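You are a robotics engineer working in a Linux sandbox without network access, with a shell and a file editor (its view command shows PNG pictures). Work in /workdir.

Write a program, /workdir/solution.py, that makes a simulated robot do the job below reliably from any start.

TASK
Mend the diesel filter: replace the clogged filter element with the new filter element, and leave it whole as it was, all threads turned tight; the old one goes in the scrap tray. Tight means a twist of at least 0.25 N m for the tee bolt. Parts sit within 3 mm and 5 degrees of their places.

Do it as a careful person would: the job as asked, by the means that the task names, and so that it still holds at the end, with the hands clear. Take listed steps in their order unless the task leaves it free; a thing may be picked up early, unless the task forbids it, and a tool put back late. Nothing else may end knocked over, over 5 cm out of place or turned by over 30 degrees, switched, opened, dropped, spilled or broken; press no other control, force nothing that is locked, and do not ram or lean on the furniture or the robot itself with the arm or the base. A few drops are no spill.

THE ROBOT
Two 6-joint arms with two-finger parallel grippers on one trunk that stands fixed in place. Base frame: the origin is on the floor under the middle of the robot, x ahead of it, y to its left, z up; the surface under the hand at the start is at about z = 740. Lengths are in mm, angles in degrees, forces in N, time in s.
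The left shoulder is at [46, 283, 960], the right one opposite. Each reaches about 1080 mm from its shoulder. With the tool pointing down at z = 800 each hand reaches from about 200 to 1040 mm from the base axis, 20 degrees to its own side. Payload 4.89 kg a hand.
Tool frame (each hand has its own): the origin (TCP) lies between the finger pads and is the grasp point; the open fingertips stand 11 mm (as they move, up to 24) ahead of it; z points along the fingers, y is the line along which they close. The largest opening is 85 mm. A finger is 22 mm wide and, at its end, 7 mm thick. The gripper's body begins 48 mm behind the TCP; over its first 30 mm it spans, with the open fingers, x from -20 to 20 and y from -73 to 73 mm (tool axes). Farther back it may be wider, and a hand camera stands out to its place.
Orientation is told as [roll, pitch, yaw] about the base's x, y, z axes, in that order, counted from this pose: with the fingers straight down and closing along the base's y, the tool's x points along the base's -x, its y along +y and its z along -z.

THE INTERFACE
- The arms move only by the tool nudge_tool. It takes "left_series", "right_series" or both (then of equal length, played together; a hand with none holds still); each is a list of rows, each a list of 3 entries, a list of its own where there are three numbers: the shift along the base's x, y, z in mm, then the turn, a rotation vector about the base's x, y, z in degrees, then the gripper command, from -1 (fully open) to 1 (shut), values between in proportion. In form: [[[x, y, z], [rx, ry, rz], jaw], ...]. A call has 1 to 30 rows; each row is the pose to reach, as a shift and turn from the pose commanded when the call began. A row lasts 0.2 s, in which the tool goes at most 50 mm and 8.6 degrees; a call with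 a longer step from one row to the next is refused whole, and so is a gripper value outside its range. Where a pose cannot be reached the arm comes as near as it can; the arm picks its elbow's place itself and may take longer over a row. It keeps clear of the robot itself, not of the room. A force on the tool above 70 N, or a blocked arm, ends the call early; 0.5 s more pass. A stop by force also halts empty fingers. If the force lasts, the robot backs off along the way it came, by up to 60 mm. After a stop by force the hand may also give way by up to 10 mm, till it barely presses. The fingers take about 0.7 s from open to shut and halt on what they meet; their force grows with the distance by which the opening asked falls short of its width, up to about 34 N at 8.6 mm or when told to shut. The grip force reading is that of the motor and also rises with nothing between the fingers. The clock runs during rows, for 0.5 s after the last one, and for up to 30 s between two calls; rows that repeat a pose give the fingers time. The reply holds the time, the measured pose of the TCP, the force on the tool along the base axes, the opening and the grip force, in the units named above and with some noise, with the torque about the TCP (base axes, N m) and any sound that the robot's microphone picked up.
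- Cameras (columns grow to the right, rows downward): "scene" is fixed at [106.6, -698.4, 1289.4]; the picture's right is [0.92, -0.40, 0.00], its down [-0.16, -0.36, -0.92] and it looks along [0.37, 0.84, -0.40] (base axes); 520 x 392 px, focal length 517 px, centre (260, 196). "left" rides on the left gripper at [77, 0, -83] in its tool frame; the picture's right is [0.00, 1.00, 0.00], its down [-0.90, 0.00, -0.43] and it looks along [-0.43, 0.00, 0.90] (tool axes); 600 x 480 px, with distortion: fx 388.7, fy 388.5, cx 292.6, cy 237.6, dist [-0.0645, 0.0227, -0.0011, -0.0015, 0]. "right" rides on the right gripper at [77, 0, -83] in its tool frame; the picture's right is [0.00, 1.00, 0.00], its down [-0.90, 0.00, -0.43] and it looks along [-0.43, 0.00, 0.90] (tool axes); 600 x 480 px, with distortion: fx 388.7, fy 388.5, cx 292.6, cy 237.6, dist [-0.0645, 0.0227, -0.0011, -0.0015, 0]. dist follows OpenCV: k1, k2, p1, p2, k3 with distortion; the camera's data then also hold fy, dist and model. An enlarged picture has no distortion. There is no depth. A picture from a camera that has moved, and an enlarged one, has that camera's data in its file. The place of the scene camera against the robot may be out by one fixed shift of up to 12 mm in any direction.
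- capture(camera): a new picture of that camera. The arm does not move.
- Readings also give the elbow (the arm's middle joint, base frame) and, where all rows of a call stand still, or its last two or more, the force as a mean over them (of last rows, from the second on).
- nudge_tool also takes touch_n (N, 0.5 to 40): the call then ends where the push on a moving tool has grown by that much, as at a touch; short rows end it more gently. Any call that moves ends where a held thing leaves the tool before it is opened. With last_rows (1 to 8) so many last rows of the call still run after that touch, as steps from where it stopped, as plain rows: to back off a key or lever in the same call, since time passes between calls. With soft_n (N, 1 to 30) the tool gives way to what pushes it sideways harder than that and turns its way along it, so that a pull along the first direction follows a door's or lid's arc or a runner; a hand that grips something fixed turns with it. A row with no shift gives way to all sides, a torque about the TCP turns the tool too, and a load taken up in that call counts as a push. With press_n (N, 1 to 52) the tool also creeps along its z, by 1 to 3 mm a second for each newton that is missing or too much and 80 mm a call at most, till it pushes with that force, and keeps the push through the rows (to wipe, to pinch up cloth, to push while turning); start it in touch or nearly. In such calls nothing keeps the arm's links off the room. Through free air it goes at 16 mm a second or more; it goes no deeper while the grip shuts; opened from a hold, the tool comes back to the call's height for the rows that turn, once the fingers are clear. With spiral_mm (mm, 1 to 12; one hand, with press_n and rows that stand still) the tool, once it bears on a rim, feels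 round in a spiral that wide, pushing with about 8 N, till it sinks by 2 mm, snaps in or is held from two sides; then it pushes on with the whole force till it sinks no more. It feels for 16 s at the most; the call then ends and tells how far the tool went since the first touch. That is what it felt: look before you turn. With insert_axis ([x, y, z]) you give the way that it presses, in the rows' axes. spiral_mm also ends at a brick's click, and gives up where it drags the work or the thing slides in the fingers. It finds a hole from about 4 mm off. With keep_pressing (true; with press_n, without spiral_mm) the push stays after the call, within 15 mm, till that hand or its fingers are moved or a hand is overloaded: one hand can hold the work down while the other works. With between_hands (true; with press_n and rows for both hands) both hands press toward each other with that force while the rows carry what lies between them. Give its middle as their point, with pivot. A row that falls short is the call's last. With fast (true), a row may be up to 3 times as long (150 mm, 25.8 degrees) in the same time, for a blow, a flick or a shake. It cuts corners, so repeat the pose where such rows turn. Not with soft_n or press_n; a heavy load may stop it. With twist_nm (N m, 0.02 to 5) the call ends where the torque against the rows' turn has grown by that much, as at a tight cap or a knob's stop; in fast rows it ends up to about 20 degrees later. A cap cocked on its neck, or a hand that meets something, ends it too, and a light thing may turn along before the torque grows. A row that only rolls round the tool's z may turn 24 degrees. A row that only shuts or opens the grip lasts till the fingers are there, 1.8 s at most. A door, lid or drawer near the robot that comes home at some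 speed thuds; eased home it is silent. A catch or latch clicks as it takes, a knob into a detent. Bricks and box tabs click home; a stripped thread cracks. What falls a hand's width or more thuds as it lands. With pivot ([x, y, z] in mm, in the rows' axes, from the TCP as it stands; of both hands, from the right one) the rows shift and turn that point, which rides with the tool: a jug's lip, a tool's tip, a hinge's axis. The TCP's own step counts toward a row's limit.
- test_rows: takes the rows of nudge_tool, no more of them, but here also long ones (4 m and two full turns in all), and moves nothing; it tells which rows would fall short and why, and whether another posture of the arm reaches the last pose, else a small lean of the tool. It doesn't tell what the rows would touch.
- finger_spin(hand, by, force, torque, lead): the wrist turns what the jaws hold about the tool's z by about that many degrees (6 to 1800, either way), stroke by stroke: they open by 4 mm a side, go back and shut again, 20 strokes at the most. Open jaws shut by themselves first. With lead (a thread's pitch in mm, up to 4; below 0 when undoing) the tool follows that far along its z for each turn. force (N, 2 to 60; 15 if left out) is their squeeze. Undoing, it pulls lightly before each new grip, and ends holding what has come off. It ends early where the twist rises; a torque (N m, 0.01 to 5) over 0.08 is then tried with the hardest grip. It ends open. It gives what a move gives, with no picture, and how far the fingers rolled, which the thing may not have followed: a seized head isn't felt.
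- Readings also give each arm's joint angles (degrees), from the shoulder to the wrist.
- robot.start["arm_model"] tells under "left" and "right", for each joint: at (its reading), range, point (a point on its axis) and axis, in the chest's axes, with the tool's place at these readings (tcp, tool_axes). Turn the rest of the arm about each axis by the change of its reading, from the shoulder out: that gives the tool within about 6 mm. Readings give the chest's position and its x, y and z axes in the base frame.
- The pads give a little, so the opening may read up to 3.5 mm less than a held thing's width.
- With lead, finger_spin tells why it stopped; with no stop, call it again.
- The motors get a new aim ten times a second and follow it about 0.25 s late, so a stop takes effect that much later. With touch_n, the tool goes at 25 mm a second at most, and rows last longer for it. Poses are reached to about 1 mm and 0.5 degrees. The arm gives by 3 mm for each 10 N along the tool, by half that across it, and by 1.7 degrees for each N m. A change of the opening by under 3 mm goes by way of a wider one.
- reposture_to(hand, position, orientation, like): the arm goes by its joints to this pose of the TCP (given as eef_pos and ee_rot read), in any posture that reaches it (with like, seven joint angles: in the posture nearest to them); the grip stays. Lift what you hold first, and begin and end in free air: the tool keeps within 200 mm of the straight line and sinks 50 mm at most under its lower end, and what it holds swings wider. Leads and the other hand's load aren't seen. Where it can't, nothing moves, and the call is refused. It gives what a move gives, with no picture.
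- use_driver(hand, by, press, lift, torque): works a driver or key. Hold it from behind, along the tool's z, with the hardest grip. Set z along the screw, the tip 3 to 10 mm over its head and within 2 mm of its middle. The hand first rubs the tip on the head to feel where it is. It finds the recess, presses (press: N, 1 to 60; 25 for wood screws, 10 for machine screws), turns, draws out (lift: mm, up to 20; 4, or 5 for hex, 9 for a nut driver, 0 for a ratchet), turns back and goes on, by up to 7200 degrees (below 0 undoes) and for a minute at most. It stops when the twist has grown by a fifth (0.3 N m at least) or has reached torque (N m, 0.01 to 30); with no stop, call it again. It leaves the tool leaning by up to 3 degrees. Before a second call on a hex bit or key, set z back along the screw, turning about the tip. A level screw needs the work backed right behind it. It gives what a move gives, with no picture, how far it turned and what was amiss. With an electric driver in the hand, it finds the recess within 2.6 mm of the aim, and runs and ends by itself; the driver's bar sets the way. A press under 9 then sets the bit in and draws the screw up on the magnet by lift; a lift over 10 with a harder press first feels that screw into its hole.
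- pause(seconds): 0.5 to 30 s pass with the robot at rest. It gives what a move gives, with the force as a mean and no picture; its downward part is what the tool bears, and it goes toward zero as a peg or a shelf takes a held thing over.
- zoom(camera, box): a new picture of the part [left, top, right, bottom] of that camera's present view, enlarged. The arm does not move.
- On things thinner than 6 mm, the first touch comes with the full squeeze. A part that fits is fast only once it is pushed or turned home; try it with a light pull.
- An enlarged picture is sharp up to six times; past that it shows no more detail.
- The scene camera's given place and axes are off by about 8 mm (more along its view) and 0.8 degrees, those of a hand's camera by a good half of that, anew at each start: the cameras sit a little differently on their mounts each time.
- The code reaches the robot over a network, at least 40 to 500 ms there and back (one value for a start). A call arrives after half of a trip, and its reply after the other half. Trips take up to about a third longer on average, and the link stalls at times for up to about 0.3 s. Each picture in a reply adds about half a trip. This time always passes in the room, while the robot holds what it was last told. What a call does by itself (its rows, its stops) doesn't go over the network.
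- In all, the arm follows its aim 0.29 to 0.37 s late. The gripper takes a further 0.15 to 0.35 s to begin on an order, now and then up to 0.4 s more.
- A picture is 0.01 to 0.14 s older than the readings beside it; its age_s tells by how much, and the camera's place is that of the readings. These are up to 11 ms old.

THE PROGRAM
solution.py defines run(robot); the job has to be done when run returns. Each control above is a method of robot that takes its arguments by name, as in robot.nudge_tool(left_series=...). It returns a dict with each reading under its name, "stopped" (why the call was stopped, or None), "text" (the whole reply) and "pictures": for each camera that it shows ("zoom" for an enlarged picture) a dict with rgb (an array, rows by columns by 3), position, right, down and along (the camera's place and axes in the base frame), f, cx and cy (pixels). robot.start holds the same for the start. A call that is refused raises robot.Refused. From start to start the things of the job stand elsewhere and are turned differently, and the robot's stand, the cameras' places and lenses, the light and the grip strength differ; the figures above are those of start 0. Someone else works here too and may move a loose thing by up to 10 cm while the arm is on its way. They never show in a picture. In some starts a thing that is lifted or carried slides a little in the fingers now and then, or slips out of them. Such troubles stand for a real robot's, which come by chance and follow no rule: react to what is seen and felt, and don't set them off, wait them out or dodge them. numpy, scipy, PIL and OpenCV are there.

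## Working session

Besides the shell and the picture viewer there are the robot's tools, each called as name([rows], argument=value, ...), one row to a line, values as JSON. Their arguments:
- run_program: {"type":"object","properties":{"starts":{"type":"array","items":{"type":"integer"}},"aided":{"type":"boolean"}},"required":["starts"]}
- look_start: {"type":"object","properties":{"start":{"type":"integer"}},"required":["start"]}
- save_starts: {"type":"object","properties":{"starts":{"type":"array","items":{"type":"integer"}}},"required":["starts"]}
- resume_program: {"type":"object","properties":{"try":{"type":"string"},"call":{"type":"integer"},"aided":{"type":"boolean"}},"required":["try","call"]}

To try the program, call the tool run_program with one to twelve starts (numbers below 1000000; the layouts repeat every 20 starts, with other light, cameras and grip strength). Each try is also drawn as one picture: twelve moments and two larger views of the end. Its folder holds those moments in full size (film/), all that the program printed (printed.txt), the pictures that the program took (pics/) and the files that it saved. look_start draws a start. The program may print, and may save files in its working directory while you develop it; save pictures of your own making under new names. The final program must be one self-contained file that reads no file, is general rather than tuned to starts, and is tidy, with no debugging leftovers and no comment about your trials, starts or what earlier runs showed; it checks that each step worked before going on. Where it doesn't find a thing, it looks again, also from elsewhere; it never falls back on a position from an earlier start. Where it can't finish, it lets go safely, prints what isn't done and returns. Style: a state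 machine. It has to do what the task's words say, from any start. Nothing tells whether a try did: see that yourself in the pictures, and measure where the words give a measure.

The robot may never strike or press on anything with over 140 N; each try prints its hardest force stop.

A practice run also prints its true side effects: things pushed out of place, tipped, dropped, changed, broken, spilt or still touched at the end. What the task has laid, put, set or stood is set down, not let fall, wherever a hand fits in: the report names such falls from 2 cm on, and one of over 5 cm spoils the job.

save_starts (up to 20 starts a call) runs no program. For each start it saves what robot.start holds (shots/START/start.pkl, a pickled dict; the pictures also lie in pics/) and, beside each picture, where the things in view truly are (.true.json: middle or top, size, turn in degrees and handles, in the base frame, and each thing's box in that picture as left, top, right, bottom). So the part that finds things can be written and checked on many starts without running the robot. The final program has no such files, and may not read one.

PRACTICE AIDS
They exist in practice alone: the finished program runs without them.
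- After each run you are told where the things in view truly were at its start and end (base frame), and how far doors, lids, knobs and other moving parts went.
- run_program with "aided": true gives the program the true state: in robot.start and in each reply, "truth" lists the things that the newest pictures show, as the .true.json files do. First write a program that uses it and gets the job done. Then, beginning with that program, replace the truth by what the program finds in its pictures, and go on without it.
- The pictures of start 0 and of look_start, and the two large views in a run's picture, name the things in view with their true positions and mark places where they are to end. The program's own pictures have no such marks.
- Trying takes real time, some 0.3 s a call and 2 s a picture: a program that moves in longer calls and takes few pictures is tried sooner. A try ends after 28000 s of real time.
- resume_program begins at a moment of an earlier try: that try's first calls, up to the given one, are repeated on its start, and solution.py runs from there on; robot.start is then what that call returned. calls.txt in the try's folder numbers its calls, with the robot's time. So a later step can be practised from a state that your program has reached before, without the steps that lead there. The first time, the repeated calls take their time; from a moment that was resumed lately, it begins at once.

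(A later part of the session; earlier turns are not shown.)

View /workdir/view/a.png

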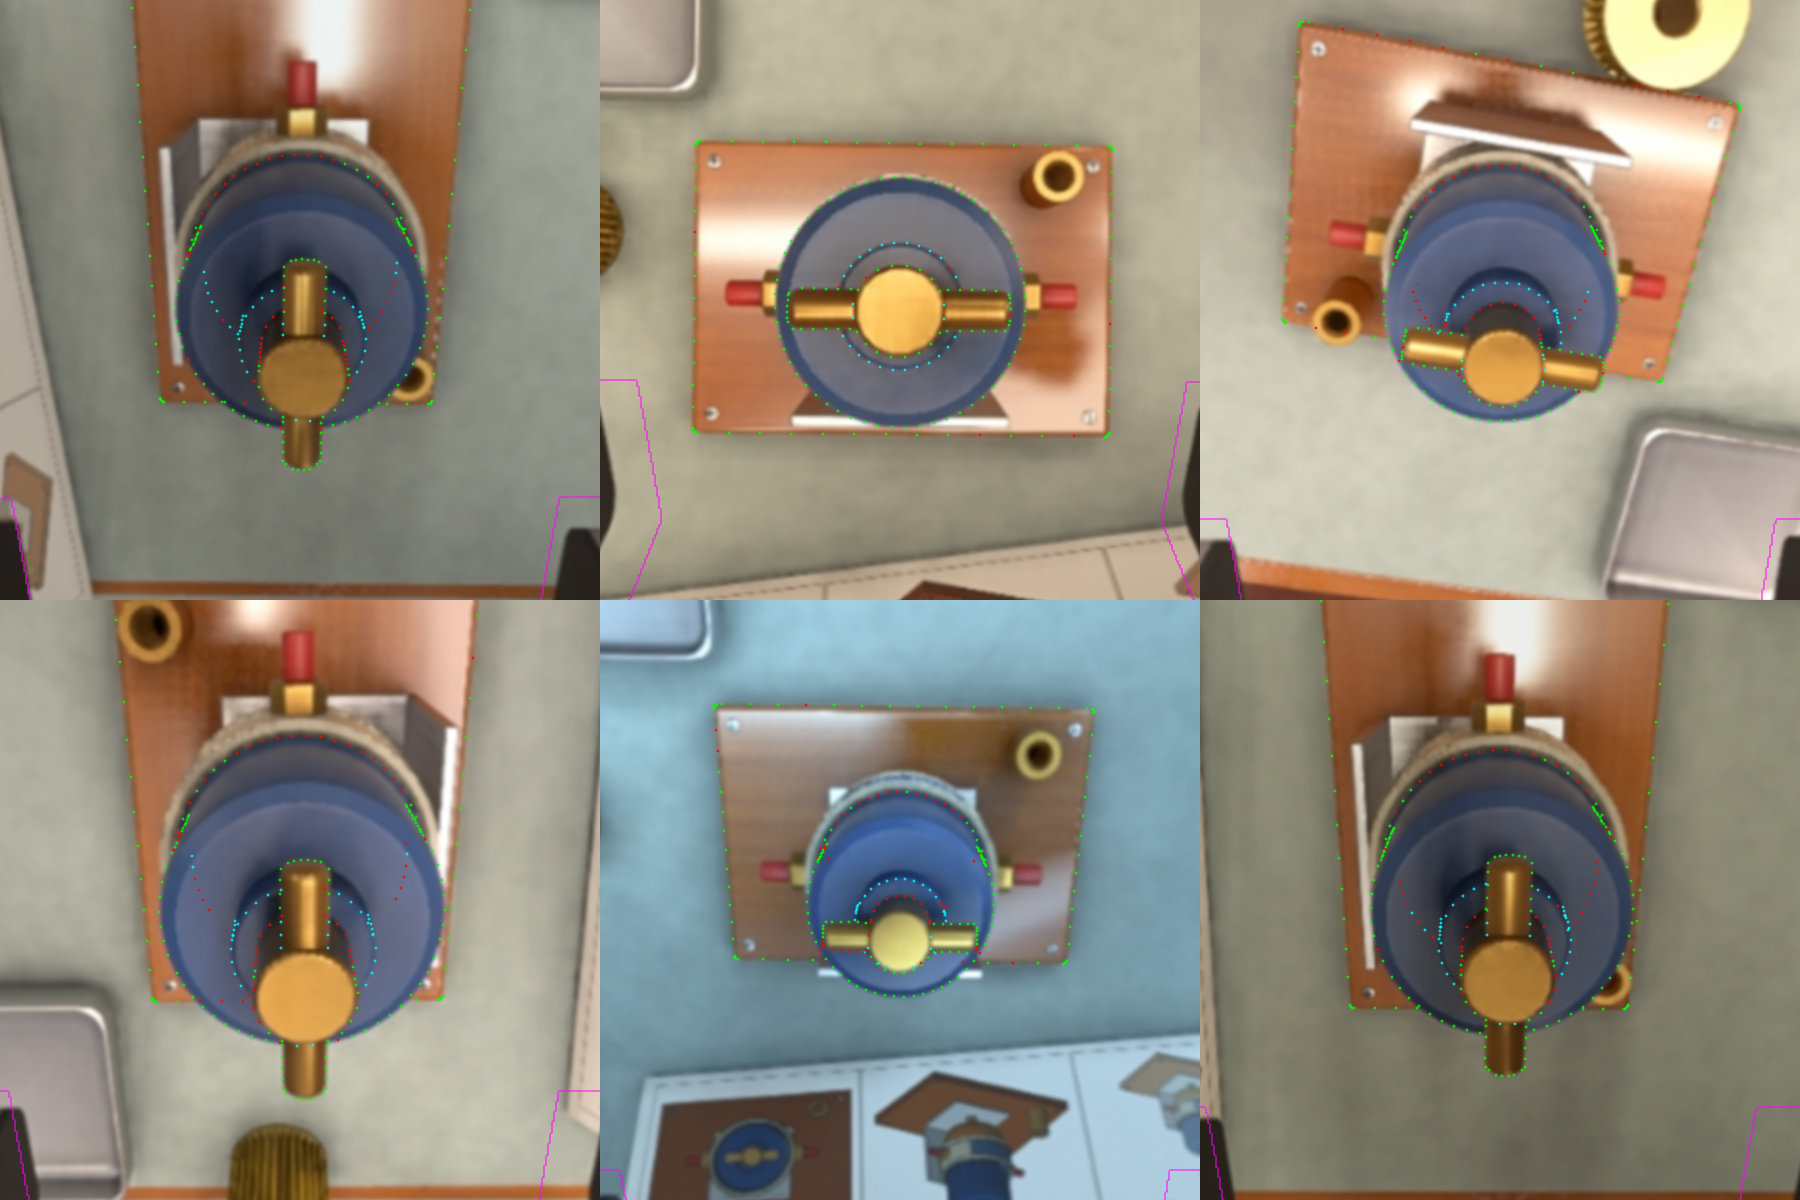

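```bash
cd /workdir && ls && ls dev src runs && cat src/a_head.py src/b_shapes.py
```

```text
dev
pics
runs
shots
solution.py
src
start0
view
dev:
base.py
cam.py
data.py
draw.py
lib.py
mont.py
mounts.pkl
mounts2.pkl
probe.py
slides.py
t_cal.py
t_cal2.py
t_col.py

runs:
002_start0
003_start0
004_start0
005_start0
006_start0
007_start0
008_start0
009_start0
010_start1
010_start10
010_start11
010_start12
010_start2
010_start3
010_start4
010_start5
010_start6
010_start7
010_start8
010_start9
011_start0
012_start0

src:
a_head.py
b_shapes.py
c_vision.py
"""Replaces the clogged element of the diesel filter, with the left hand.

The tee bolt is unscrewed, and the lid is set aside with the loose bolt hanging in it. The
clogged element goes to the scrap tray, the new one into the housing, the lid back on, and the
bolt is screwed down to a measured twist. Things are found by fitting their outlines to pictures
of the hand camera. Lengths are in mm, angles in degrees; a pose is a 4 x 4 matrix.
"""
from collections import Counter, namedtuple
from itertools import product

import cv2
import numpy as np
from scipy import ndimage
from scipy.spatial.transform import Rotation

X, Y, UP = np.eye(3)


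# ---------------------------------------------------------------- geometry

def unit(v):
    v = np.asarray(v, float)
    return v / np.maximum(np.linalg.norm(v, axis=-1, keepdims=True), 1e-9)


def shift(x=0.0, y=0.0, z=0.0):
    pose = np.eye(4)
    pose[:3, 3] = x, y, z
    return pose


def turn(x=0.0, y=0.0, z=0.0):
    """The pose that turns by a rotation vector."""
    pose = np.eye(4)
    pose[:3, :3] = cv2.Rodrigues(np.radians([x, y, z]))[0]
    return pose


def inverse(pose):
    return np.linalg.inv(pose)


def carry(pose, points):
    """Points given in a pose's own axes, in the axes that the pose is given in."""
    return np.asarray(points, float) @ pose[:3, :3].T + pose[:3, 3]


def moved_to(pose, position):
    pose = pose.copy()
    pose[:3, 3] = position
    return pose


def at_height(pose, z):
    return moved_to(pose, [pose[0, 3], pose[1, 3], z])


def rotation_between(a, b):
    return Rotation.from_matrix(b[:3, :3] @ a[:3, :3].T).as_rotvec(degrees=True)


def angle_between(a, b):
    return float(np.degrees(np.arccos(np.clip(unit(a) @ unit(b), -1, 1))))


def swing(a, b):
    """The shortest turn that takes direction a to direction b."""
    axis = np.cross(a, b)
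    if np.linalg.norm(axis) < 1e-6:
        axis = np.cross(a, X if abs(a[0]) < 0.9 else Y)
    return turn(*unit(axis) * angle_between(a, b))


def tilt(pose):
    return angle_between(pose[:3, 2], UP)


def heading(v):
    return float(np.degrees(np.arctan2(v[1], v[0])))


def wrap(angle, period=360.0):
    return (angle + period / 2) % period - period / 2


def apart(a, b):
    """The distance between two poses, seen from above."""
    return float(np.linalg.norm(a[:2, 3] - b[:2, 3]))


def ramp(value, zero, one):
    return np.clip((value - zero) / (one - zero), 0, 1)


# ---------------------------------------------------------------- shapes

class Body:
    """A profile of (height, radius) corners, swept round an axis or round a rectangular core."""

    CELL, RIM = 0.25, 8.0

    def __init__(self, profile, colour=None, creases=(), core=(0, 0), pose=np.eye(4)):
        self.profile = np.array(profile, float)
        self.colour, self.core, self.pose = colour, np.array(core, float), pose
        self.sides = np.roll(self.profile, -1, axis=0) - self.profile
        self.normals = unit(self.sides[:, ::-1] * [-1, 1])
        self._make_distances()
        self._make_rings(creases)

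    def _make_distances(self):
        self.low = np.array([self.profile[:, 0].min() - self.RIM, -self.RIM])
        self.high = self.profile.max(axis=0) + self.RIM
        corners = np.where((self.profile == 0) & [False, True], -self.RIM, self.profile)
        solid = np.zeros(((self.high - self.low) / self.CELL).astype(int) + 2, np.uint8)
        cells = np.rint((corners - self.low) / self.CELL).astype(np.int32)
        cv2.fillPoly(solid, [cells[:, ::-1].copy()], 1)
        self.distances = self.CELL * (ndimage.distance_transform_edt(1 - solid)
                                      - ndimage.distance_transform_edt(solid))

    def _make_rings(self, creases):
        points, outward, corner = [], [], []
        for i, (z, r) in enumerate(self.profile):
            if r == 0:
                continue
            count = 4 * int(np.clip(r / 2, 4, 14))
            angles = (np.arange(count) + 0.5) * 2 * np.pi / count
            spokes = [(np.sign(n) * self.core, n) for n in np.c_[np.cos(angles), np.sin(angles)]]
            if self.core.any():
                spokes += [((n + t * n[::-1]) * self.core, n) for t in np.linspace(-1, 1, 14)
                           for n in np.array([[1, 0], [0, 1], [-1, 0], [0, -1]])]
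            points += [[*(foot + r * n), z] for foot, n in spokes]
            outward += [[*n, 0] for _, n in spokes]
            corner += [i] * len(spokes)
        self.points, self.outward, self.corner = map(np.array, (points, outward, corner))
        self.crease = np.isin(self.corner, creases)

    def distance(self, points):
        """The signed distance of points, given in the body's axes, from its surface."""
        radius = np.linalg.norm(np.maximum(abs(points[..., :2]) - self.core, 0), axis=-1)
        place = np.stack([points[..., 2], radius], axis=-1)
        near = np.clip(place, self.low, self.high)
        cell = np.rint((near - self.low) / self.CELL).astype(int)
        return self.distances[cell[..., 0], cell[..., 1]] + np.linalg.norm(place - near, axis=-1)

    def outline(self, eye):
        """Points on the edges that face an eye: where, their outward way, and which are contours."""
        sight = unit(eye - self.points)
        before, after = (n[:, :1] * UP + n[:, 1:] * self.outward
                         for n in (self.normals[self.corner - 1], self.normals[self.corner]))
        facing = [(n * sight).sum(axis=1) > 0 for n in (before, after)]
        convex = (self.normals[self.corner - 1] * self.sides[self.corner]).sum(axis=1) < 0
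        contour = (facing[0] != facing[1]) & convex
        shown = contour | (facing[0] & facing[1] & self.crease)
        across = unit(np.cross(np.cross(UP, self.outward), sight))
        across *= np.where((across * (before + after)).sum(axis=1, keepdims=True) < 0, -1, 1)
        points, ways, contours = [self.points[shown]], [across[shown]], [contour[shown]]
        reach, bearing = max(np.hypot(*eye[:2]), 1e-6), np.arctan2(eye[1], eye[0])
        for (z, r), (dz, dr) in zip(self.profile, self.sides):
            if dz > 8 and dr == 0 and r < reach and not self.core.any():
                heights = z + np.arange(2, dz - 1, 3.0)
                for angle in bearing + np.arccos(r / reach) * np.array([-1, 1]):
                    way = np.tile([np.cos(angle), np.sin(angle), 0], (len(heights), 1))
                    points.append(r * way + heights[:, None] * UP)
                    ways.append(way)
                    contours.append(np.ones(len(heights), bool))
        return np.vstack(points), np.vstack(ways), np.concatenate(contours)


class Thing(namedtuple("Thing", "shape pose")):
    """A shape, which is a tuple of bodies, at a pose."""

    def at(self, pose):
        return Thing(self.shape, pose)

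    def distance(self, points):
        return np.min([body.distance(carry(inverse(self.pose @ body.pose), points))
                       for body in self.shape], axis=0)

    def points(self):
        return np.vstack([carry(self.pose @ body.pose, body.points) for body in self.shape])


def element_shape(colour):
    return (Body([(-36, 8), (-36, 27), (36, 27), (36, 8)], colour, creases=(1, 2)),)


# Elements and lid have their origin at half height, the bolt under its head with its bar
# along x. The housing, its board and the tray have theirs on the bench.
NEW, OLD = element_shape("gold"), element_shape("sooty")
LID = (Body([(-36, 34), (-36, 38.5), (-32, 38.5), (-31, 37.2), (13, 37.2), (17, 36), (20, 31.5),
             (20, 17), (36, 17), (36, 5), (16, 5), (16, 34)], "blue", creases=(8,)),)
BOLT = (Body([(0, 0), (0, 11), (23, 11), (24, 10), (24, 0)], "gold"),
        Body([(-27, 0), (-27, 4), (-26, 5), (26, 5), (27, 4), (27, 0)], "gold",
             pose=shift(z=16) @ turn(y=90)),
        Body([(-82, 0), (-82, 4), (0, 4), (0, 0)]))
HOUSING = (Body([(35, 0), (35, 25), (72, 43.5), (108, 43.5), (108, 40), (104, 40), (104, 29),
                 (80, 29), (80, 7), (104, 7), (104, 0)]),)
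FITTINGS = (Body([(12, 0), (12, 10), (52, 10), (52, 0)], pose=shift(-50, 65)),
            Body([(12, 0), (12, 2), (100, 2), (100, 0)], core=(0, 38), pose=shift(x=46)),
            *(Body([(43, 0), (43, 8), (67, 8), (67, 0)], pose=shift(z=90) @ turn(x=side))
              for side in (-90, 90)))
BOARD = (Body([(0, 0), (0, 2), (10.5, 2), (12, 0.5), (12, 0)], "solid", core=(68, 98)),)
TRAY = (Body([(0, 0), (0, 9), (24, 12), (25, 11), (24, 10), (4, 7), (4, 0)], "steel", core=(48, 48)),)

HALF = 36.0                 # half the height of an element, and of the lid
HEAD = 24.0                 # the height of the bolt's head
ELEMENT_SEAT = 116.0        # the middle of a seated element, over the bench
LID_SEAT = 140.0            # the middle of the seated lid, over the bench
RIM_TOP = 108.0             # the housing's rim, over the bench
BOARD_TOP = 12.0
TRAY_FLOOR = 4.0
THREAD = 8.0                # the length of thread that the bolt is screwed in by
PITCH = 1.25
FULL_OPENING = 85.0


def fingertip(opening):
    """How far the fingertips stand ahead of the TCP."""
    return float(np.interp(opening, [0, 22, 34, 54, 75, 85], [24, 24, 23, 20.5, 15, 11]))


def hand_boxes(opening):
    """The fingers and the gripper's body as (low corner, high corner) in the tool's axes."""
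    tip, gap = fingertip(opening), opening / 2
    boxes = [((-20, -73, -78), (20, 73, -48))]
    for side in (-1, 1):
        boxes += [((-11, side * gap, tip - 12), (11, side * (gap + 9), tip)),
                  ((-11, side * gap, tip - 38), (11, side * (gap + 15), tip - 12)),
                  ((-19, side * (gap + 1), -48), (19, side * (gap + 30), tip - 38))]
    return boxes
```

```bash
cd /workdir && cat src/c_vision.py
```

```text
# ---------------------------------------------------------------- pictures

def sample(image, pixels):
    """An image's values at (column, row) places; zero outside of it."""
    flat = pixels.reshape(-1, 2)[:, ::-1].T
    planes = [image] if image.ndim == 2 else cv2.split(image)
    values = np.stack([ndimage.map_coordinates(p, flat, order=1) for p in planes], axis=-1)
    return values.reshape(pixels.shape[:-1] + image.shape[2:])


class View:
    """One picture without distortion, with its camera and its colours relative to the bench's."""

    def __init__(self, picture, bench_tone=None):
        self.focal = np.array([picture["f"], picture.get("fy", picture["f"])], float)
        self.centre = np.array([picture["cx"], picture["cy"]], float)
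        matrix = np.diag([*self.focal, 1.0])
        matrix[:2, 2] = self.centre
        distortion = np.asarray(picture.get("dist", np.zeros(5)), float)
        rgb = cv2.undistort(np.asarray(picture["rgb"], np.float32), matrix, distortion)
        self.rgb = cv2.GaussianBlur(rgb, (0, 0), 0.7)
        self.told = shift(*picture["position"])
        axes = np.array([picture["right"], picture["down"], picture["along"]], float).T
        self.told[:3, :3] = Rotation.from_matrix(axes).as_matrix()
        self.pose = self.told
        self.clear = np.zeros(rgb.shape[:2], np.float32)
        self.clear[3:-3, 3:-3] = 1
        red, green, blue = cv2.split(np.log(cv2.GaussianBlur(rgb, (0, 0), 1.2) + 4))
        tones = np.stack([red - blue, 2 * green - red - blue, (red + green + blue) / 3], axis=-1)
        self.bench_tone = self._bench_tone(tones) if bench_tone is None else bench_tone
        self.colours = self._colours(tones - self.bench_tone)

    @staticmethod
    def _bench_tone(tones):
        """The bench is the greenest of the pale tones that fill much of a picture."""
        tones = cv2.blur(tones, (5, 5))[::3, ::3].reshape(-1, 3)
        tones = tones[(tones[:, 2] > np.log(55)) & (tones[:, 2] < np.log(245))]
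        counts, warm, green = np.histogram2d(tones[:, 0], tones[:, 1], (50, 50), ((-0.7, 0.55), (-0.15, 0.35)))
        counts = ndimage.gaussian_filter(counts, 1.2)
        peaks = np.argwhere((counts == ndimage.maximum_filter(counts, 5)) & (counts >= 0.2 * counts.max()))
        i, j = peaks[np.argmax(peaks[:, 1])]
        off = np.hypot((tones[:, 0] - warm[i:i + 2].mean()) / 2.5, tones[:, 1] - green[j:j + 2].mean())
        return np.median(tones[np.argsort(off)[:1500]], axis=0)

    def _colours(self, tones):
        warm, green, light = cv2.split(tones.astype(np.float32))
        glare = ramp(self.rgb[..., :2].min(axis=-1), 235, 250) * ramp(green - 0.55 * warm, -0.09, -0.05)
        bench = ramp(abs(green), 0.07, 0.04) * ramp(abs(warm), 0.2, 0.12) * ramp(light, -1.2, -0.9)
        return {
            "bench": bench,
            "solid": 1 - bench,
            "blue": ramp(warm, -0.1, -0.22) * ramp(green, -0.03, -0.1),
            "gold": np.maximum(ramp(warm, 0.1, 0.25) * ramp(green, 0.03, 0.11), 0.7 * glare),
            "sooty": (ramp(light + 1.1 * np.maximum(warm, 0), 0.05, -0.2) * ramp(warm, -0.15, 0.0)
                      * ramp(green + 0.08 * light, 0.0, -0.06) * ramp(light, -0.1, -0.3)),
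            "steel": ramp(green, -0.035, -0.065) * ramp(abs(warm), 0.3, 0.18) * ramp(light, -1.3, -0.9),
        }

    @property
    def eye(self):
        return self.pose[:3, 3]

    def project(self, points):
        local = (points - self.eye) @ self.pose[:3, :3]
        return local[..., :2] / np.maximum(local[..., 2:], 5.0) * self.focal + self.centre

    def scale(self, point):
        """Pixels for each mm at a point."""
        return self.focal[0] / max((point - self.eye) @ self.pose[:3, 2], 30.0)

    def paint(self, image, points, value):
        corners = np.rint(np.clip(self.project(points), -3000, 3000) * 8).astype(np.int32)
        cv2.fillConvexPoly(image, cv2.convexHull(corners), value, shift=3)

    def hide_fingers(self, tool, opening):
        for box in hand_boxes(opening):
            spans = np.sort(box, axis=0) + [[-2.0], [2.0]]
            self.paint(self.clear, carry(tool, list(product(*spans.T))), 0)

    def sees(self, points, things):
        """Which points lie in the picture, hidden by neither the fingers nor one of the things."""
        seen = sample(self.clear, self.project(points)) > 0.99
        steps = np.r_[2, 4, 7, np.arange(10, 60, 5), np.arange(60, 220, 10)]
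        rays = points[:, None] + unit(self.eye - points)[:, None] * steps[:, None]
        for thing in things:
            seen[seen] = thing.distance(rays[seen]).min(axis=1, initial=1) > -0.7
        return seen


# ---------------------------------------------------------------- fitting outlines

class Edges:
    """The edges of one thing in one view: where it should show them, and where they are found."""

    def __init__(self, view, thing, others, reach):
        self.view = view
        covered = np.zeros_like(view.clear)
        pieces = []
        for body in thing.shape:
            if body.colour:
                pose = thing.pose @ body.pose
                points, ways, contour = body.outline(carry(inverse(pose), view.eye))
                pieces.append((carry(body.pose, points), carry(body.pose, points + ways), contour))
                for i in range(len(body.profile)):
                    band = body.points[(body.corner == i) | (body.corner == i + 1)]
                    if len(band):
                        view.paint(covered, carry(pose, band), 1)
        points, beside, contour = (np.concatenate(p) for p in zip(*pieces))
        pixels = view.project(carry(thing.pose, points))
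        ways = unit(view.project(carry(thing.pose, beside)) - pixels)
        outer = contour & (sample(covered, pixels + 3 * ways) < 0.5)
        seen = view.sees(carry(thing.pose, points), [thing, *others])
        seen &= sample(view.clear, pixels + 3 * ways) > 0.99
        self.all_outer = outer.sum()
        self.points, self.ways, self.outer = points[seen], ways[seen], outer[seen]
        self.scale = view.scale(thing.pose[:3, 3])
        self._search(pixels[seen], view.colours[thing.shape[0].colour], max(2.5, reach * self.scale))

    def _search(self, pixels, colour, reach):
        """Looks across each edge for a sharp step that has the thing's colour on its inner side."""
        steps = np.arange(-int(reach) - 6, int(reach) + 7)
        lines = pixels[:, None] + self.ways[:, None] * steps[:, None]
        rgb = sample(self.view.rgb, lines)
        slope = np.linalg.norm(np.gradient(rgb, axis=1), axis=-1)
        sharp = slope / (slope + 2 + 0.04 * rgb.mean(axis=-1))
        own = ndimage.uniform_filter1d(sample(colour, lines), 3, axis=1)
        inner, beyond = np.roll(own, 3, axis=1), np.roll(own, -3, axis=1)
        likely = np.where(self.outer[:, None], (0.1 + inner) * (1.25 - beyond), 0.1 + np.maximum(inner, beyond))
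        peak = (slope >= np.roll(slope, 1, axis=1)) & (slope >= np.roll(slope, -1, axis=1))
        merit = sharp * likely * peak * sample(self.view.clear, lines) * (abs(steps) <= reach)
        best = np.clip(np.argmax(merit * np.exp(-0.5 * (steps / reach) ** 2), axis=1), 1, len(steps) - 2)
        rows = np.arange(len(best))
        left, top, right = (slope[rows, best + k] for k in (-1, 0, 1))
        self.off = steps[best] + np.clip(0.5 * (right - left) / np.maximum(2 * top - left - right, 1e-3), -1, 1)
        self.found = pixels + self.ways * self.off[:, None]
        self.merit = np.minimum(merit[rows, best], 1.0)

    def misses(self, pose):
        return ((self.view.project(carry(pose, self.points)) - self.found) * self.ways).sum(axis=1)

    def hits(self):
        """How many points of the outer edge are where they should be."""
        near = abs(self.off) < 1.0 + 0.7 * self.scale
        return float((near * ramp(self.merit, 0.15, 0.45))[self.outer].sum())


Fit = namedtuple("Fit", "thing support shown")
COARSE, FINE = (14, 10, 7, 5), (3, 2, 1.2, 1.2)


def fit_things(model, spread, views, others=(), reaches=COARSE + FINE):
    """Fits the numbers x of model(x), a list of things, to the views; spread is how far each may stray.

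    Gives x, and for each thing the share of its visible outline that the pictures bear out and
    the share of its outline that is visible."""
    spread = np.asarray(spread, float)
    x, free = np.zeros(len(spread)), np.flatnonzero(spread)

    def edges_of(things, reach):
        return [[Edges(view, thing, [*things[:i], *things[i + 1:], *others], reach) for view in views]
                for i, thing in enumerate(things)]

    def misses(x, edges):
        return np.concatenate([e.misses(thing.pose) for thing, row in zip(model(x), edges) for e in row])

    for reach in reaches:
        edges = edges_of(model(x), reach)
        flat = [e for row in edges for e in row]
        merit = np.concatenate([e.merit * np.where(e.outer, 1, 0.7 if reach < 4 else 0.2) for e in flat])
        slack = np.concatenate([np.full(len(e.off), max(0.5, 0.3 * reach * e.scale)) for e in flat])
        miss = misses(x, edges)
        slopes = np.stack([(misses(x + 0.01 * np.eye(len(x))[i], edges) - miss) / 0.01 for i in free], axis=1)
        step = np.zeros(len(free))
        for widen in (3, 2, 1, 1, 1):
            weight = merit / (slack ** 2 + ((miss + slopes @ step) / widen) ** 2)
            normal = slopes.T @ (slopes * weight[:, None]) + np.diag(spread[free] ** -2)
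            step = -np.linalg.solve(normal, slopes.T @ (weight * miss) + x[free] / spread[free] ** 2)
        x[free] += step
    things, fits = model(x), []
    for thing, row in zip(things, edges_of(things, 2.5)):
        shown = sum(e.outer.sum() for e in row)
        fits.append(Fit(thing, sum(e.hits() for e in row) / max(shown, 12),
                        shown / max(sum(e.all_outer for e in row), 1)))
    return x, fits


def nudged(pose, x):
    """A pose shifted by x[:3] and turned in its place by x[3:], in the base's axes."""
    return moved_to(turn(*x[3:6]) @ pose, pose[:3, 3] + x[:3])


def fit_thing(thing, spread, views, others=(), reaches=COARSE + FINE):
    return fit_things(lambda x: [thing.at(nudged(thing.pose, x))], spread, views, others, reaches)[1][0]


def blobs(views, colour, radius, heights, middle, span, count):
    """The likeliest places for a lump of one colour and of about this radius, best first."""
    steps = np.arange(-span, span + 1, 5.0)
    grid = np.stack(np.meshgrid(middle[0] + steps, middle[1] + steps, heights, indexing="ij"), axis=-1)
    angles = np.arange(8) * np.pi / 4
    total, weights = 0.0, 0.0
    for view in views:
        sight = unit(grid - view.eye)
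        across = unit(np.cross(sight, view.pose[:3, 0]))
        ring = (np.cos(angles)[:, None] * across[..., None, :]
                + np.sin(angles)[:, None] * np.cross(sight, across)[..., None, :])
        image = cv2.blur(view.colours[colour] * view.clear, (7, 7))
        core, edge, beyond = (sample(image, view.project(grid[..., None, :] + k * radius * ring)).mean(axis=-1)
                              for k in (0.45, 0.85, 1.7))
        seen = sample(view.clear, view.project(grid))
        total, weights = total + seen * (0.4 * core + 0.6 * edge - 0.7 * beyond), weights + seen
    score = ndimage.gaussian_filter(total / (weights + 0.2), (1, 1, 0))
    peaks = (score == ndimage.maximum_filter(score, (7, 7, 2 * len(heights) + 1))) & (score > 0.2)
    return grid[peaks][np.argsort(-score[peaks])[:count]]


def bar_heading(views, pose):
    """The turn about its own axis that lays the bar of a bolt at this pose on the brass in the views."""
    angles = np.arange(-90, 90, 3.0)
    bar = [(x, y, 16) for x in (-25, -21, -17, 17, 21, 25) for y in (-3, 0, 3)]
    points = np.array([carry(pose @ turn(z=angle), bar) for angle in angles])
    brass = sum(sample(view.colours["gold"] * view.clear, view.project(points)).mean(axis=1) for view in views)
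    return angles[np.argmax(ndimage.gaussian_filter1d(brass, 2, mode="wrap"))]
```

```bash
cd /workdir && cat dev/lib.py dev/data.py dev/draw.py dev/mont.py dev/t_cal2.py dev/base.py dev/probe.py
```

```text
import sys,time,pickle,glob; sys.path.insert(0,'dev')
from data import *; from mont import mont
for f in sorted(glob.glob('src/*.py')): exec(compile(open(f).read(),f,'exec'))
exec(open('dev/draw.py').read())
np.set_printoptions(precision=2,suppress=True,linewidth=200)
def toolpose(h):
    T=shift(*h['left_eef_pos']); T[:3,:3]=Rotation.from_euler('xyz',h['left_ee_rot'],degrees=True).as_matrix()@np.diag([-1.,1,-1]); return T
import json,glob,numpy as np,cv2
def load(p):
    p=p[:-4]
    d=json.load(open(p+'.json')); d['rgb']=cv2.imread(p+'.png')[:,:,::-1].copy()
    for k in('position','right','down','along','dist'):
        if k in d: d[k]=np.array(d[k],float)
    return d
def shots(run,tag=None,cam='left'):
    "pictures of a probe run with tag, truth and hand reading"
    L=[json.loads(l) for l in open(f'runs/{run}/log.jsonl')]
    fs=[f for f in sorted(glob.glob(f'runs/{run}/pics/*.png'),key=lambda f:int(f.split('/')[-1].split('_')[0])) if '/000_' not in f]
    out=[];k=0;last=None;T={}
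    for l in L:
        T={**T,**l['true']}
        if l['kind']!='pic': last=l; continue
        f=fs[k];k+=1
        if cam in f and (tag is None or l['tag'].startswith(tag)):
            d=load(f); d.update(tag=l['tag'],true=T,hand=last,file=f); out.append(d)
    return out
def draw(view,things,others=(),crop=None,k=2):
    im=cv2.resize(np.clip(view.rgb,0,255).astype(np.uint8)[:,:,::-1],None,fx=k,fy=k,interpolation=cv2.INTER_CUBIC).copy()
    cs,_=cv2.findContours(cv2.resize(view.clear,None,fx=k,fy=k).astype(np.uint8),cv2.RETR_LIST,cv2.CHAIN_APPROX_NONE); cv2.drawContours(im,cs,-1,(255,0,255),1)
    for i,t in enumerate(things):
        e=Edges(view,t,[*things[:i],*things[i+1:],*others],2.5)
        for p,o,off,m in zip(view.project(carry(t.pose,e.points)),e.outer,e.off,e.merit):
            good=abs(off)<1+0.7*e.scale and m>0.3
            cv2.circle(im,tuple(np.rint((p+.5)*k-.5).astype(int).tolist()),1 if k>1 else 1,((0,255,0) if o else (255,255,0)) if good else (0,0,255),-1)
    if crop:
        c=(view.project(things[0].pose[:3,3])*k).astype(int); im=cv2.getRectSubPix(im,(crop,crop),(int(c[0]),int(c[1])))
    return im
import cv2, numpy as np
def mont(ims, cols, out, labels=None, scale=1.0):
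    h=max(i.shape[0] for i in ims); w=max(i.shape[1] for i in ims)
    rows=(len(ims)+cols-1)//cols
    M=np.zeros((rows*h,cols*w,3),np.uint8)
    for k,i in enumerate(ims):
        i=np.ascontiguousarray(i).copy()
        if i.ndim==2: i=cv2.cvtColor(i,cv2.COLOR_GRAY2BGR)
        if labels: cv2.putText(i,str(labels[k]),(5,20),0,0.6,(0,255,0),2)
        M[k//cols*h:k//cols*h+i.shape[0],k%cols*w:k%cols*w+i.shape[1]]=i
    if scale!=1: M=cv2.resize(M,None,fx=scale,fy=scale,interpolation=cv2.INTER_AREA if scale<1 else cv2.INTER_CUBIC)
    cv2.imwrite(out,M)
if __name__=='__main__':
    import sys
    out=sys.argv[1]; cols=int(sys.argv[2]); sc=float(sys.argv[3]); fs=sys.argv[4:]
    mont([cv2.imread(f) for f in fs],cols,out,[f.replace('shots/','').replace('pics/','').replace('.png','')[-24:] for f in fs],sc)
exec(open('dev/lib.py').read())
M0=pickle.load(open('dev/mounts.pkl','rb')); M={}; ims=[]
for s in range(1,13):
    t0=time.time()
    S=shots(f'010_start{s}','cal'); v0=View(S[0]); V=[View(p,v0.bench_tone) for p in S]
    for v,p in zip(V,S): v.hide_fingers(toolpose(p['hand']),85)
    F=np.array(S[0]['true']['lid'][0])
    b=blobs(V[:1],'blue',36,[875],F+20,120,3)
    f=fit_thing(Thing(LID,shift(*b[0][:2],880)),[20,20,0,0,0,0],V[:1],[Thing(HOUSING,shift(*b[0][:2],740))])
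    base=f.thing.pose@shift(z=-LID_SEAT); bar=bar_heading(V,base@shift(z=LID_SEAT+HALF))
    def model(x):
        for v in V: v.pose=v.told@shift(*x[:3])@turn(*x[3:6])
        foot=base@shift(*x[6:9])
        return [Thing(LID,foot@shift(z=LID_SEAT)),Thing(BOLT,foot@shift(z=LID_SEAT+HALF)@turn(z=bar+x[9])),Thing(BOARD,foot@turn(z=x[10]))]
    x,fits=fit_things(model,[5,5,5,.6,.6,.6,15,15,10,15,10],V,[Thing(HOUSING,base)],(12,8,6,4,3,2,1.2,1.2,1))
    print(s,(base[:3,3]-F)[:2],round(f.support,2),x[:6],x[:6]-M0[s],fits[0].thing.pose[:3,3]-F,round(bar+x[9],1),round(x[10],1),np.array([f.support for f in fits]),round(time.time()-t0,1))
    M[s]=(x[:6],v0.bench_tone)
    if s<=6: ims.append(draw(V[s%5],[f.thing for f in fits],[Thing(HOUSING,fits[2].thing.pose)],600))
mont(ims,3,'view/a.png'); pickle.dump(M,open('dev/mounts2.pkl','wb'))
import numpy as np, cv2, pickle
from scipy.spatial.transform import Rotation as Rot
DOWN = np.diag([-1.0, 1.0, -1.0])
class Arm:
    def __init__(s, robot, name):
        s.r=robot; s.n=name; s.last=robot.start; s.jaw=-1.0
    @property
    def pos(s): return np.array(s.last[s.n+'_eef_pos'],float)
    @property
    def rot(s): return Rot.from_euler('xyz',s.last[s.n+'_ee_rot'],degrees=True)
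    def show(s,tag=''):
        l=s.last
        n=s.n+'_'
        log(tag,l['time'],l[n+'eef_pos'],l[n+'ee_rot'],'F',l.get(n+'mean force',l[n+'ft_force']),'T',l[n+'wrist_torque'],'o',l[n+'opening'],l[n+'finger_force'],(l['stopped'] or '')[:90])
        for line in l['text'].split('\n'):
            if not line.startswith(('stopped','left_e','right_e','left_m','right_m','left_f','right_f','left_w','right_w','left_o','right_o','left_j','right_j','chest','time','left joints','right joints')): log('    |',line)
    def rows(s,rows,**kw):
        s.last=s.r.nudge_tool(**{s.n+'_series':rows},**kw); s.show(); return s.last
    def go(s,p,rpy=None,jaw=None,step=40,hold=0,**kw):
        if jaw is not None: s.jaw=jaw
        d=np.array(p,float)-s.pos
        rv=np.zeros(3) if rpy is None else (Rot.from_euler('xyz',rpy,degrees=True)*s.rot.inv()).as_rotvec(degrees=True)
        n=int(max(1,np.ceil(np.linalg.norm(d)/step),np.ceil(np.linalg.norm(rv)/8)))
        n=min(n,30-hold)
        rows=[[(d*k/n).tolist(),(rv*k/n).tolist(),s.jaw] for k in list(range(1,n+1))+[n]*hold]
        return s.rows(rows,**kw)
    def grip(s,jaw,n=2):
        s.jaw=jaw
        return s.rows([[[0,0,0],[0,0,0],jaw]]*n)
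def J(mm): return 1-2*mm/85

def log(*a):
    with open('log.txt','a') as f: print(*a,file=f)
def tr(robot,names=('tee','filter'),cam='left'):
    r=robot.capture(camera=cam)
    t=r['truth']; t=t['things'] if isinstance(t,dict) else t
    for o in t:
        if any(n in o['name'] for n in names): log('   TRUE',o['name'],o['centre'],o['size'],o['yaw'],o['tilt'],o['foot_top_z'])
def tl(r,names=('tee','filter')):
    for o in r['truth']:
        if any(n in o['name'] for n in names): log('   TRUE',o['name'],o['centre'],o['yaw'],o['tilt'],o['foot_top_z'])
import numpy as np, json
from scipy.spatial.transform import Rotation as Rot
def J(mm): return 1-2*mm/85
KEYS={'tee bolt':'bolt','filter lid':'lid','new filter element':'new','clogged filter element':'old','scrap tray':'tray'}
class Lost(Exception): pass
class A:
    def __init__(s,robot):
        s.r=robot; s.last=robot.start; s.jaw=-1.0; s.T={}; s.tag=''; s.note(robot.start,'start')
    def note(s,r,kind):
        seen={}
        for o in r['truth']:
            if o['name'] in KEYS and 'centre' in o: seen[KEYS[o['name']]]=o
        s.T.update(seen)
        d={k:v for k,v in r.items() if k not in('text','pictures','truth','arm_model') and not k.startswith(('right','chest'))}
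        d.update(kind=kind,tag=s.tag,true={k:[o['centre'],o['yaw'],o['tilt']] for k,o in seen.items()})
        open('log.jsonl','a').write(json.dumps(d)+'\n')
    def c(s,k): return np.array(s.T[k]['centre'])
    @property
    def pos(s): return np.array(s.last['left_eef_pos'],float)
    @property
    def rot(s): return Rot.from_euler('xyz',s.last['left_ee_rot'],degrees=True)
    def rows(s,rows,**kw):
        s.last=s.r.nudge_tool(left_series=rows,**kw); s.note(s.last,'move')
        if s.jaw==1 and s.last['left_opening']<8 or (s.last['stopped'] and 'force' not in s.last['stopped'] and 'torque' not in s.last['stopped']): raise Lost()
        return s.last
    def go(s,xy,z,yaw=None,pitch=0,jaw=None,step=40,hold=1,**kw):
        if jaw is not None: s.jaw=jaw
        d=np.array([xy[0],xy[1],z],float)-s.pos
        rv=np.zeros(3) if yaw is None else (Rot.from_euler('xyz',[0,pitch,yaw],degrees=True)*s.rot.inv()).as_rotvec(degrees=True)
        n=int(max(1,np.ceil(np.linalg.norm(d)/step),np.ceil(np.linalg.norm(rv)/8)))
        w=np.array([.5]+[1]*(n-1)+[.5]); f=list(np.cumsum(w)/w.sum())+[1]*hold
        return s.rows([[(d*k).tolist(),(rv*k).tolist(),s.jaw] for k in f],**kw)
    def grip(s,jaw,n=2):
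        s.jaw=jaw
        return s.rows([[[0,0,0],[0,0,0],jaw]]*n)
    def pic(s,tag,cam='left'):
        s.tag=tag; r=s.r.capture(camera=cam); s.note(r,'pic')
def run(robot):
    a=A(robot)
    try: job(robot,a)
    except Lost:
        print('LOST',a.tag,a.last['stopped'])
        a.jaw=-1; a.pic('lost'); a.grip(-1,8); a.pic('lost','scene'); a.go(a.pos,1100); a.pic('lost')
def job(robot,a):
    d=np.array([450,-480,1150])-robot.start['right_eef_pos']
    robot.nudge_tool(right_series=[[(d*k/12).tolist(),[0,0,0],-1] for k in range(1,13)])
    F=a.c('lid')[:2]; S=F+[-50,65]; P=F+[-135,10]
    a.go(F,1110,0,hold=2); a.pic('cal')
    a.go(F,1020,90,hold=2); a.pic('cal')
    a.go(F+[20,0],1020,0,25,hold=2); a.pic('cal')
    a.go(F,1040,-170,hold=2); a.pic('cal')
    a.go(F,1000,-90,hold=2); a.pic('cal')
    for k in range(16):
        z=943+0.625*k
        a.go(F,z,-90)
        a.grip(1,2)
        a.rows([[[0,0,2*i/8],[0,0,22.5*i],1] for i in range(1,9)]+[[[0,0,3.5],[0,0,180],1]]*3)
        if a.pos[2]>z+2.6 and a.last['left_mean force'][2]>-3: break
        a.grip(J(70),1)
        a.rows([[[0,0,0],[0,0,-22.5*i],a.jaw] for i in range(1,9)])
    print('strokes',k+1)
    a.pic('held bolt')
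    a.go(F,1045,90,step=25); a.pic('held bolt')
    a.go(S,1045,-53); a.go(S,915,-53); a.pic('held bolt')
    off=a.c('bolt')[:2]-a.pos[:2]
    a.go(S-off,910,-53); a.go(S-off,850,-53,touch_n=4)
    a.grip(J(50)); a.go(S,970,-53); a.pic('see bolt')
    a.go(F,980,-53,jaw=-1); a.pic('see lid')
    a.go(F,920,-53); a.go(F,880,-53,touch_n=5); a.grip(1); a.pic('held lid')
    a.go(F,950,-53,step=20); a.pic('held lid')
    a.go(P,950,0); a.go(P,800,0); a.pic('held lid'); a.go(P,765,0,touch_n=4)
    a.grip(-1); a.go(P,900,0); a.pic('see lid'); a.go(P,970,0)
    a.go(a.c('tray'),970,0); a.pic('see tray')
    a.go(F,970,0); a.pic('see old')
    a.go(F,910,0); a.go(F,877,0,touch_n=5); a.grip(1); a.pic('held old')
    a.go(F,935,0,step=20); a.pic('held old')
    a.go(a.c('tray'),935,0); a.go(a.c('tray'),840,0); a.pic('held old'); a.go(a.c('tray'),790,0,touch_n=4)
    a.grip(-1); a.go(a.pos,950,0); a.pic('see old')
    a.go(a.c('new'),950,0); a.pic('see new')
    a.go(a.c('new'),870,-45); a.pic('see new')
    a.go(a.c('new'),830,-45); a.go(a.c('new'),797,-45,touch_n=5); a.grip(1); a.pic('held new')
    a.go(a.pos,935,-45,step=25); a.pic('held new')
    a.go(F,935,0); a.pic('held new')
    off=a.c('new')[:2]-a.pos[:2]
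    a.go(F-off,925,0); a.go(F-off,870,0,touch_n=4); a.grip(-1); a.go(F,970,0); a.pic('see new')
    a.go(a.c('lid'),970,0); a.go(a.c('lid'),880,0); a.pic('see lid')
    a.go(a.c('lid'),830,0); a.go(a.c('lid'),776,0,touch_n=5); a.grip(1); a.pic('held lid')
    a.go(a.pos,950,0,step=25); a.go(F,950,-53); a.pic('held lid')
    off=a.c('lid')[:2]-a.pos[:2]
    a.go(F-off,940,-53); a.go(F-off,870,-53,touch_n=5); a.grip(-1); a.go(F,980,-53); a.pic('see lid')
    a.go(S,980,-53,jaw=J(50)); a.go(S,920,-53); a.pic('see bolt')
    a.go(S,862,-53,touch_n=5); a.grip(1); a.pic('held bolt')
    a.go(S,1045,-53,step=25); a.go(F,1040,60); a.pic('held bolt')
    a.go(F,945,60,touch_n=6); a.grip(J(70)); a.go(F,1030,60); a.pic('see bolt')
```

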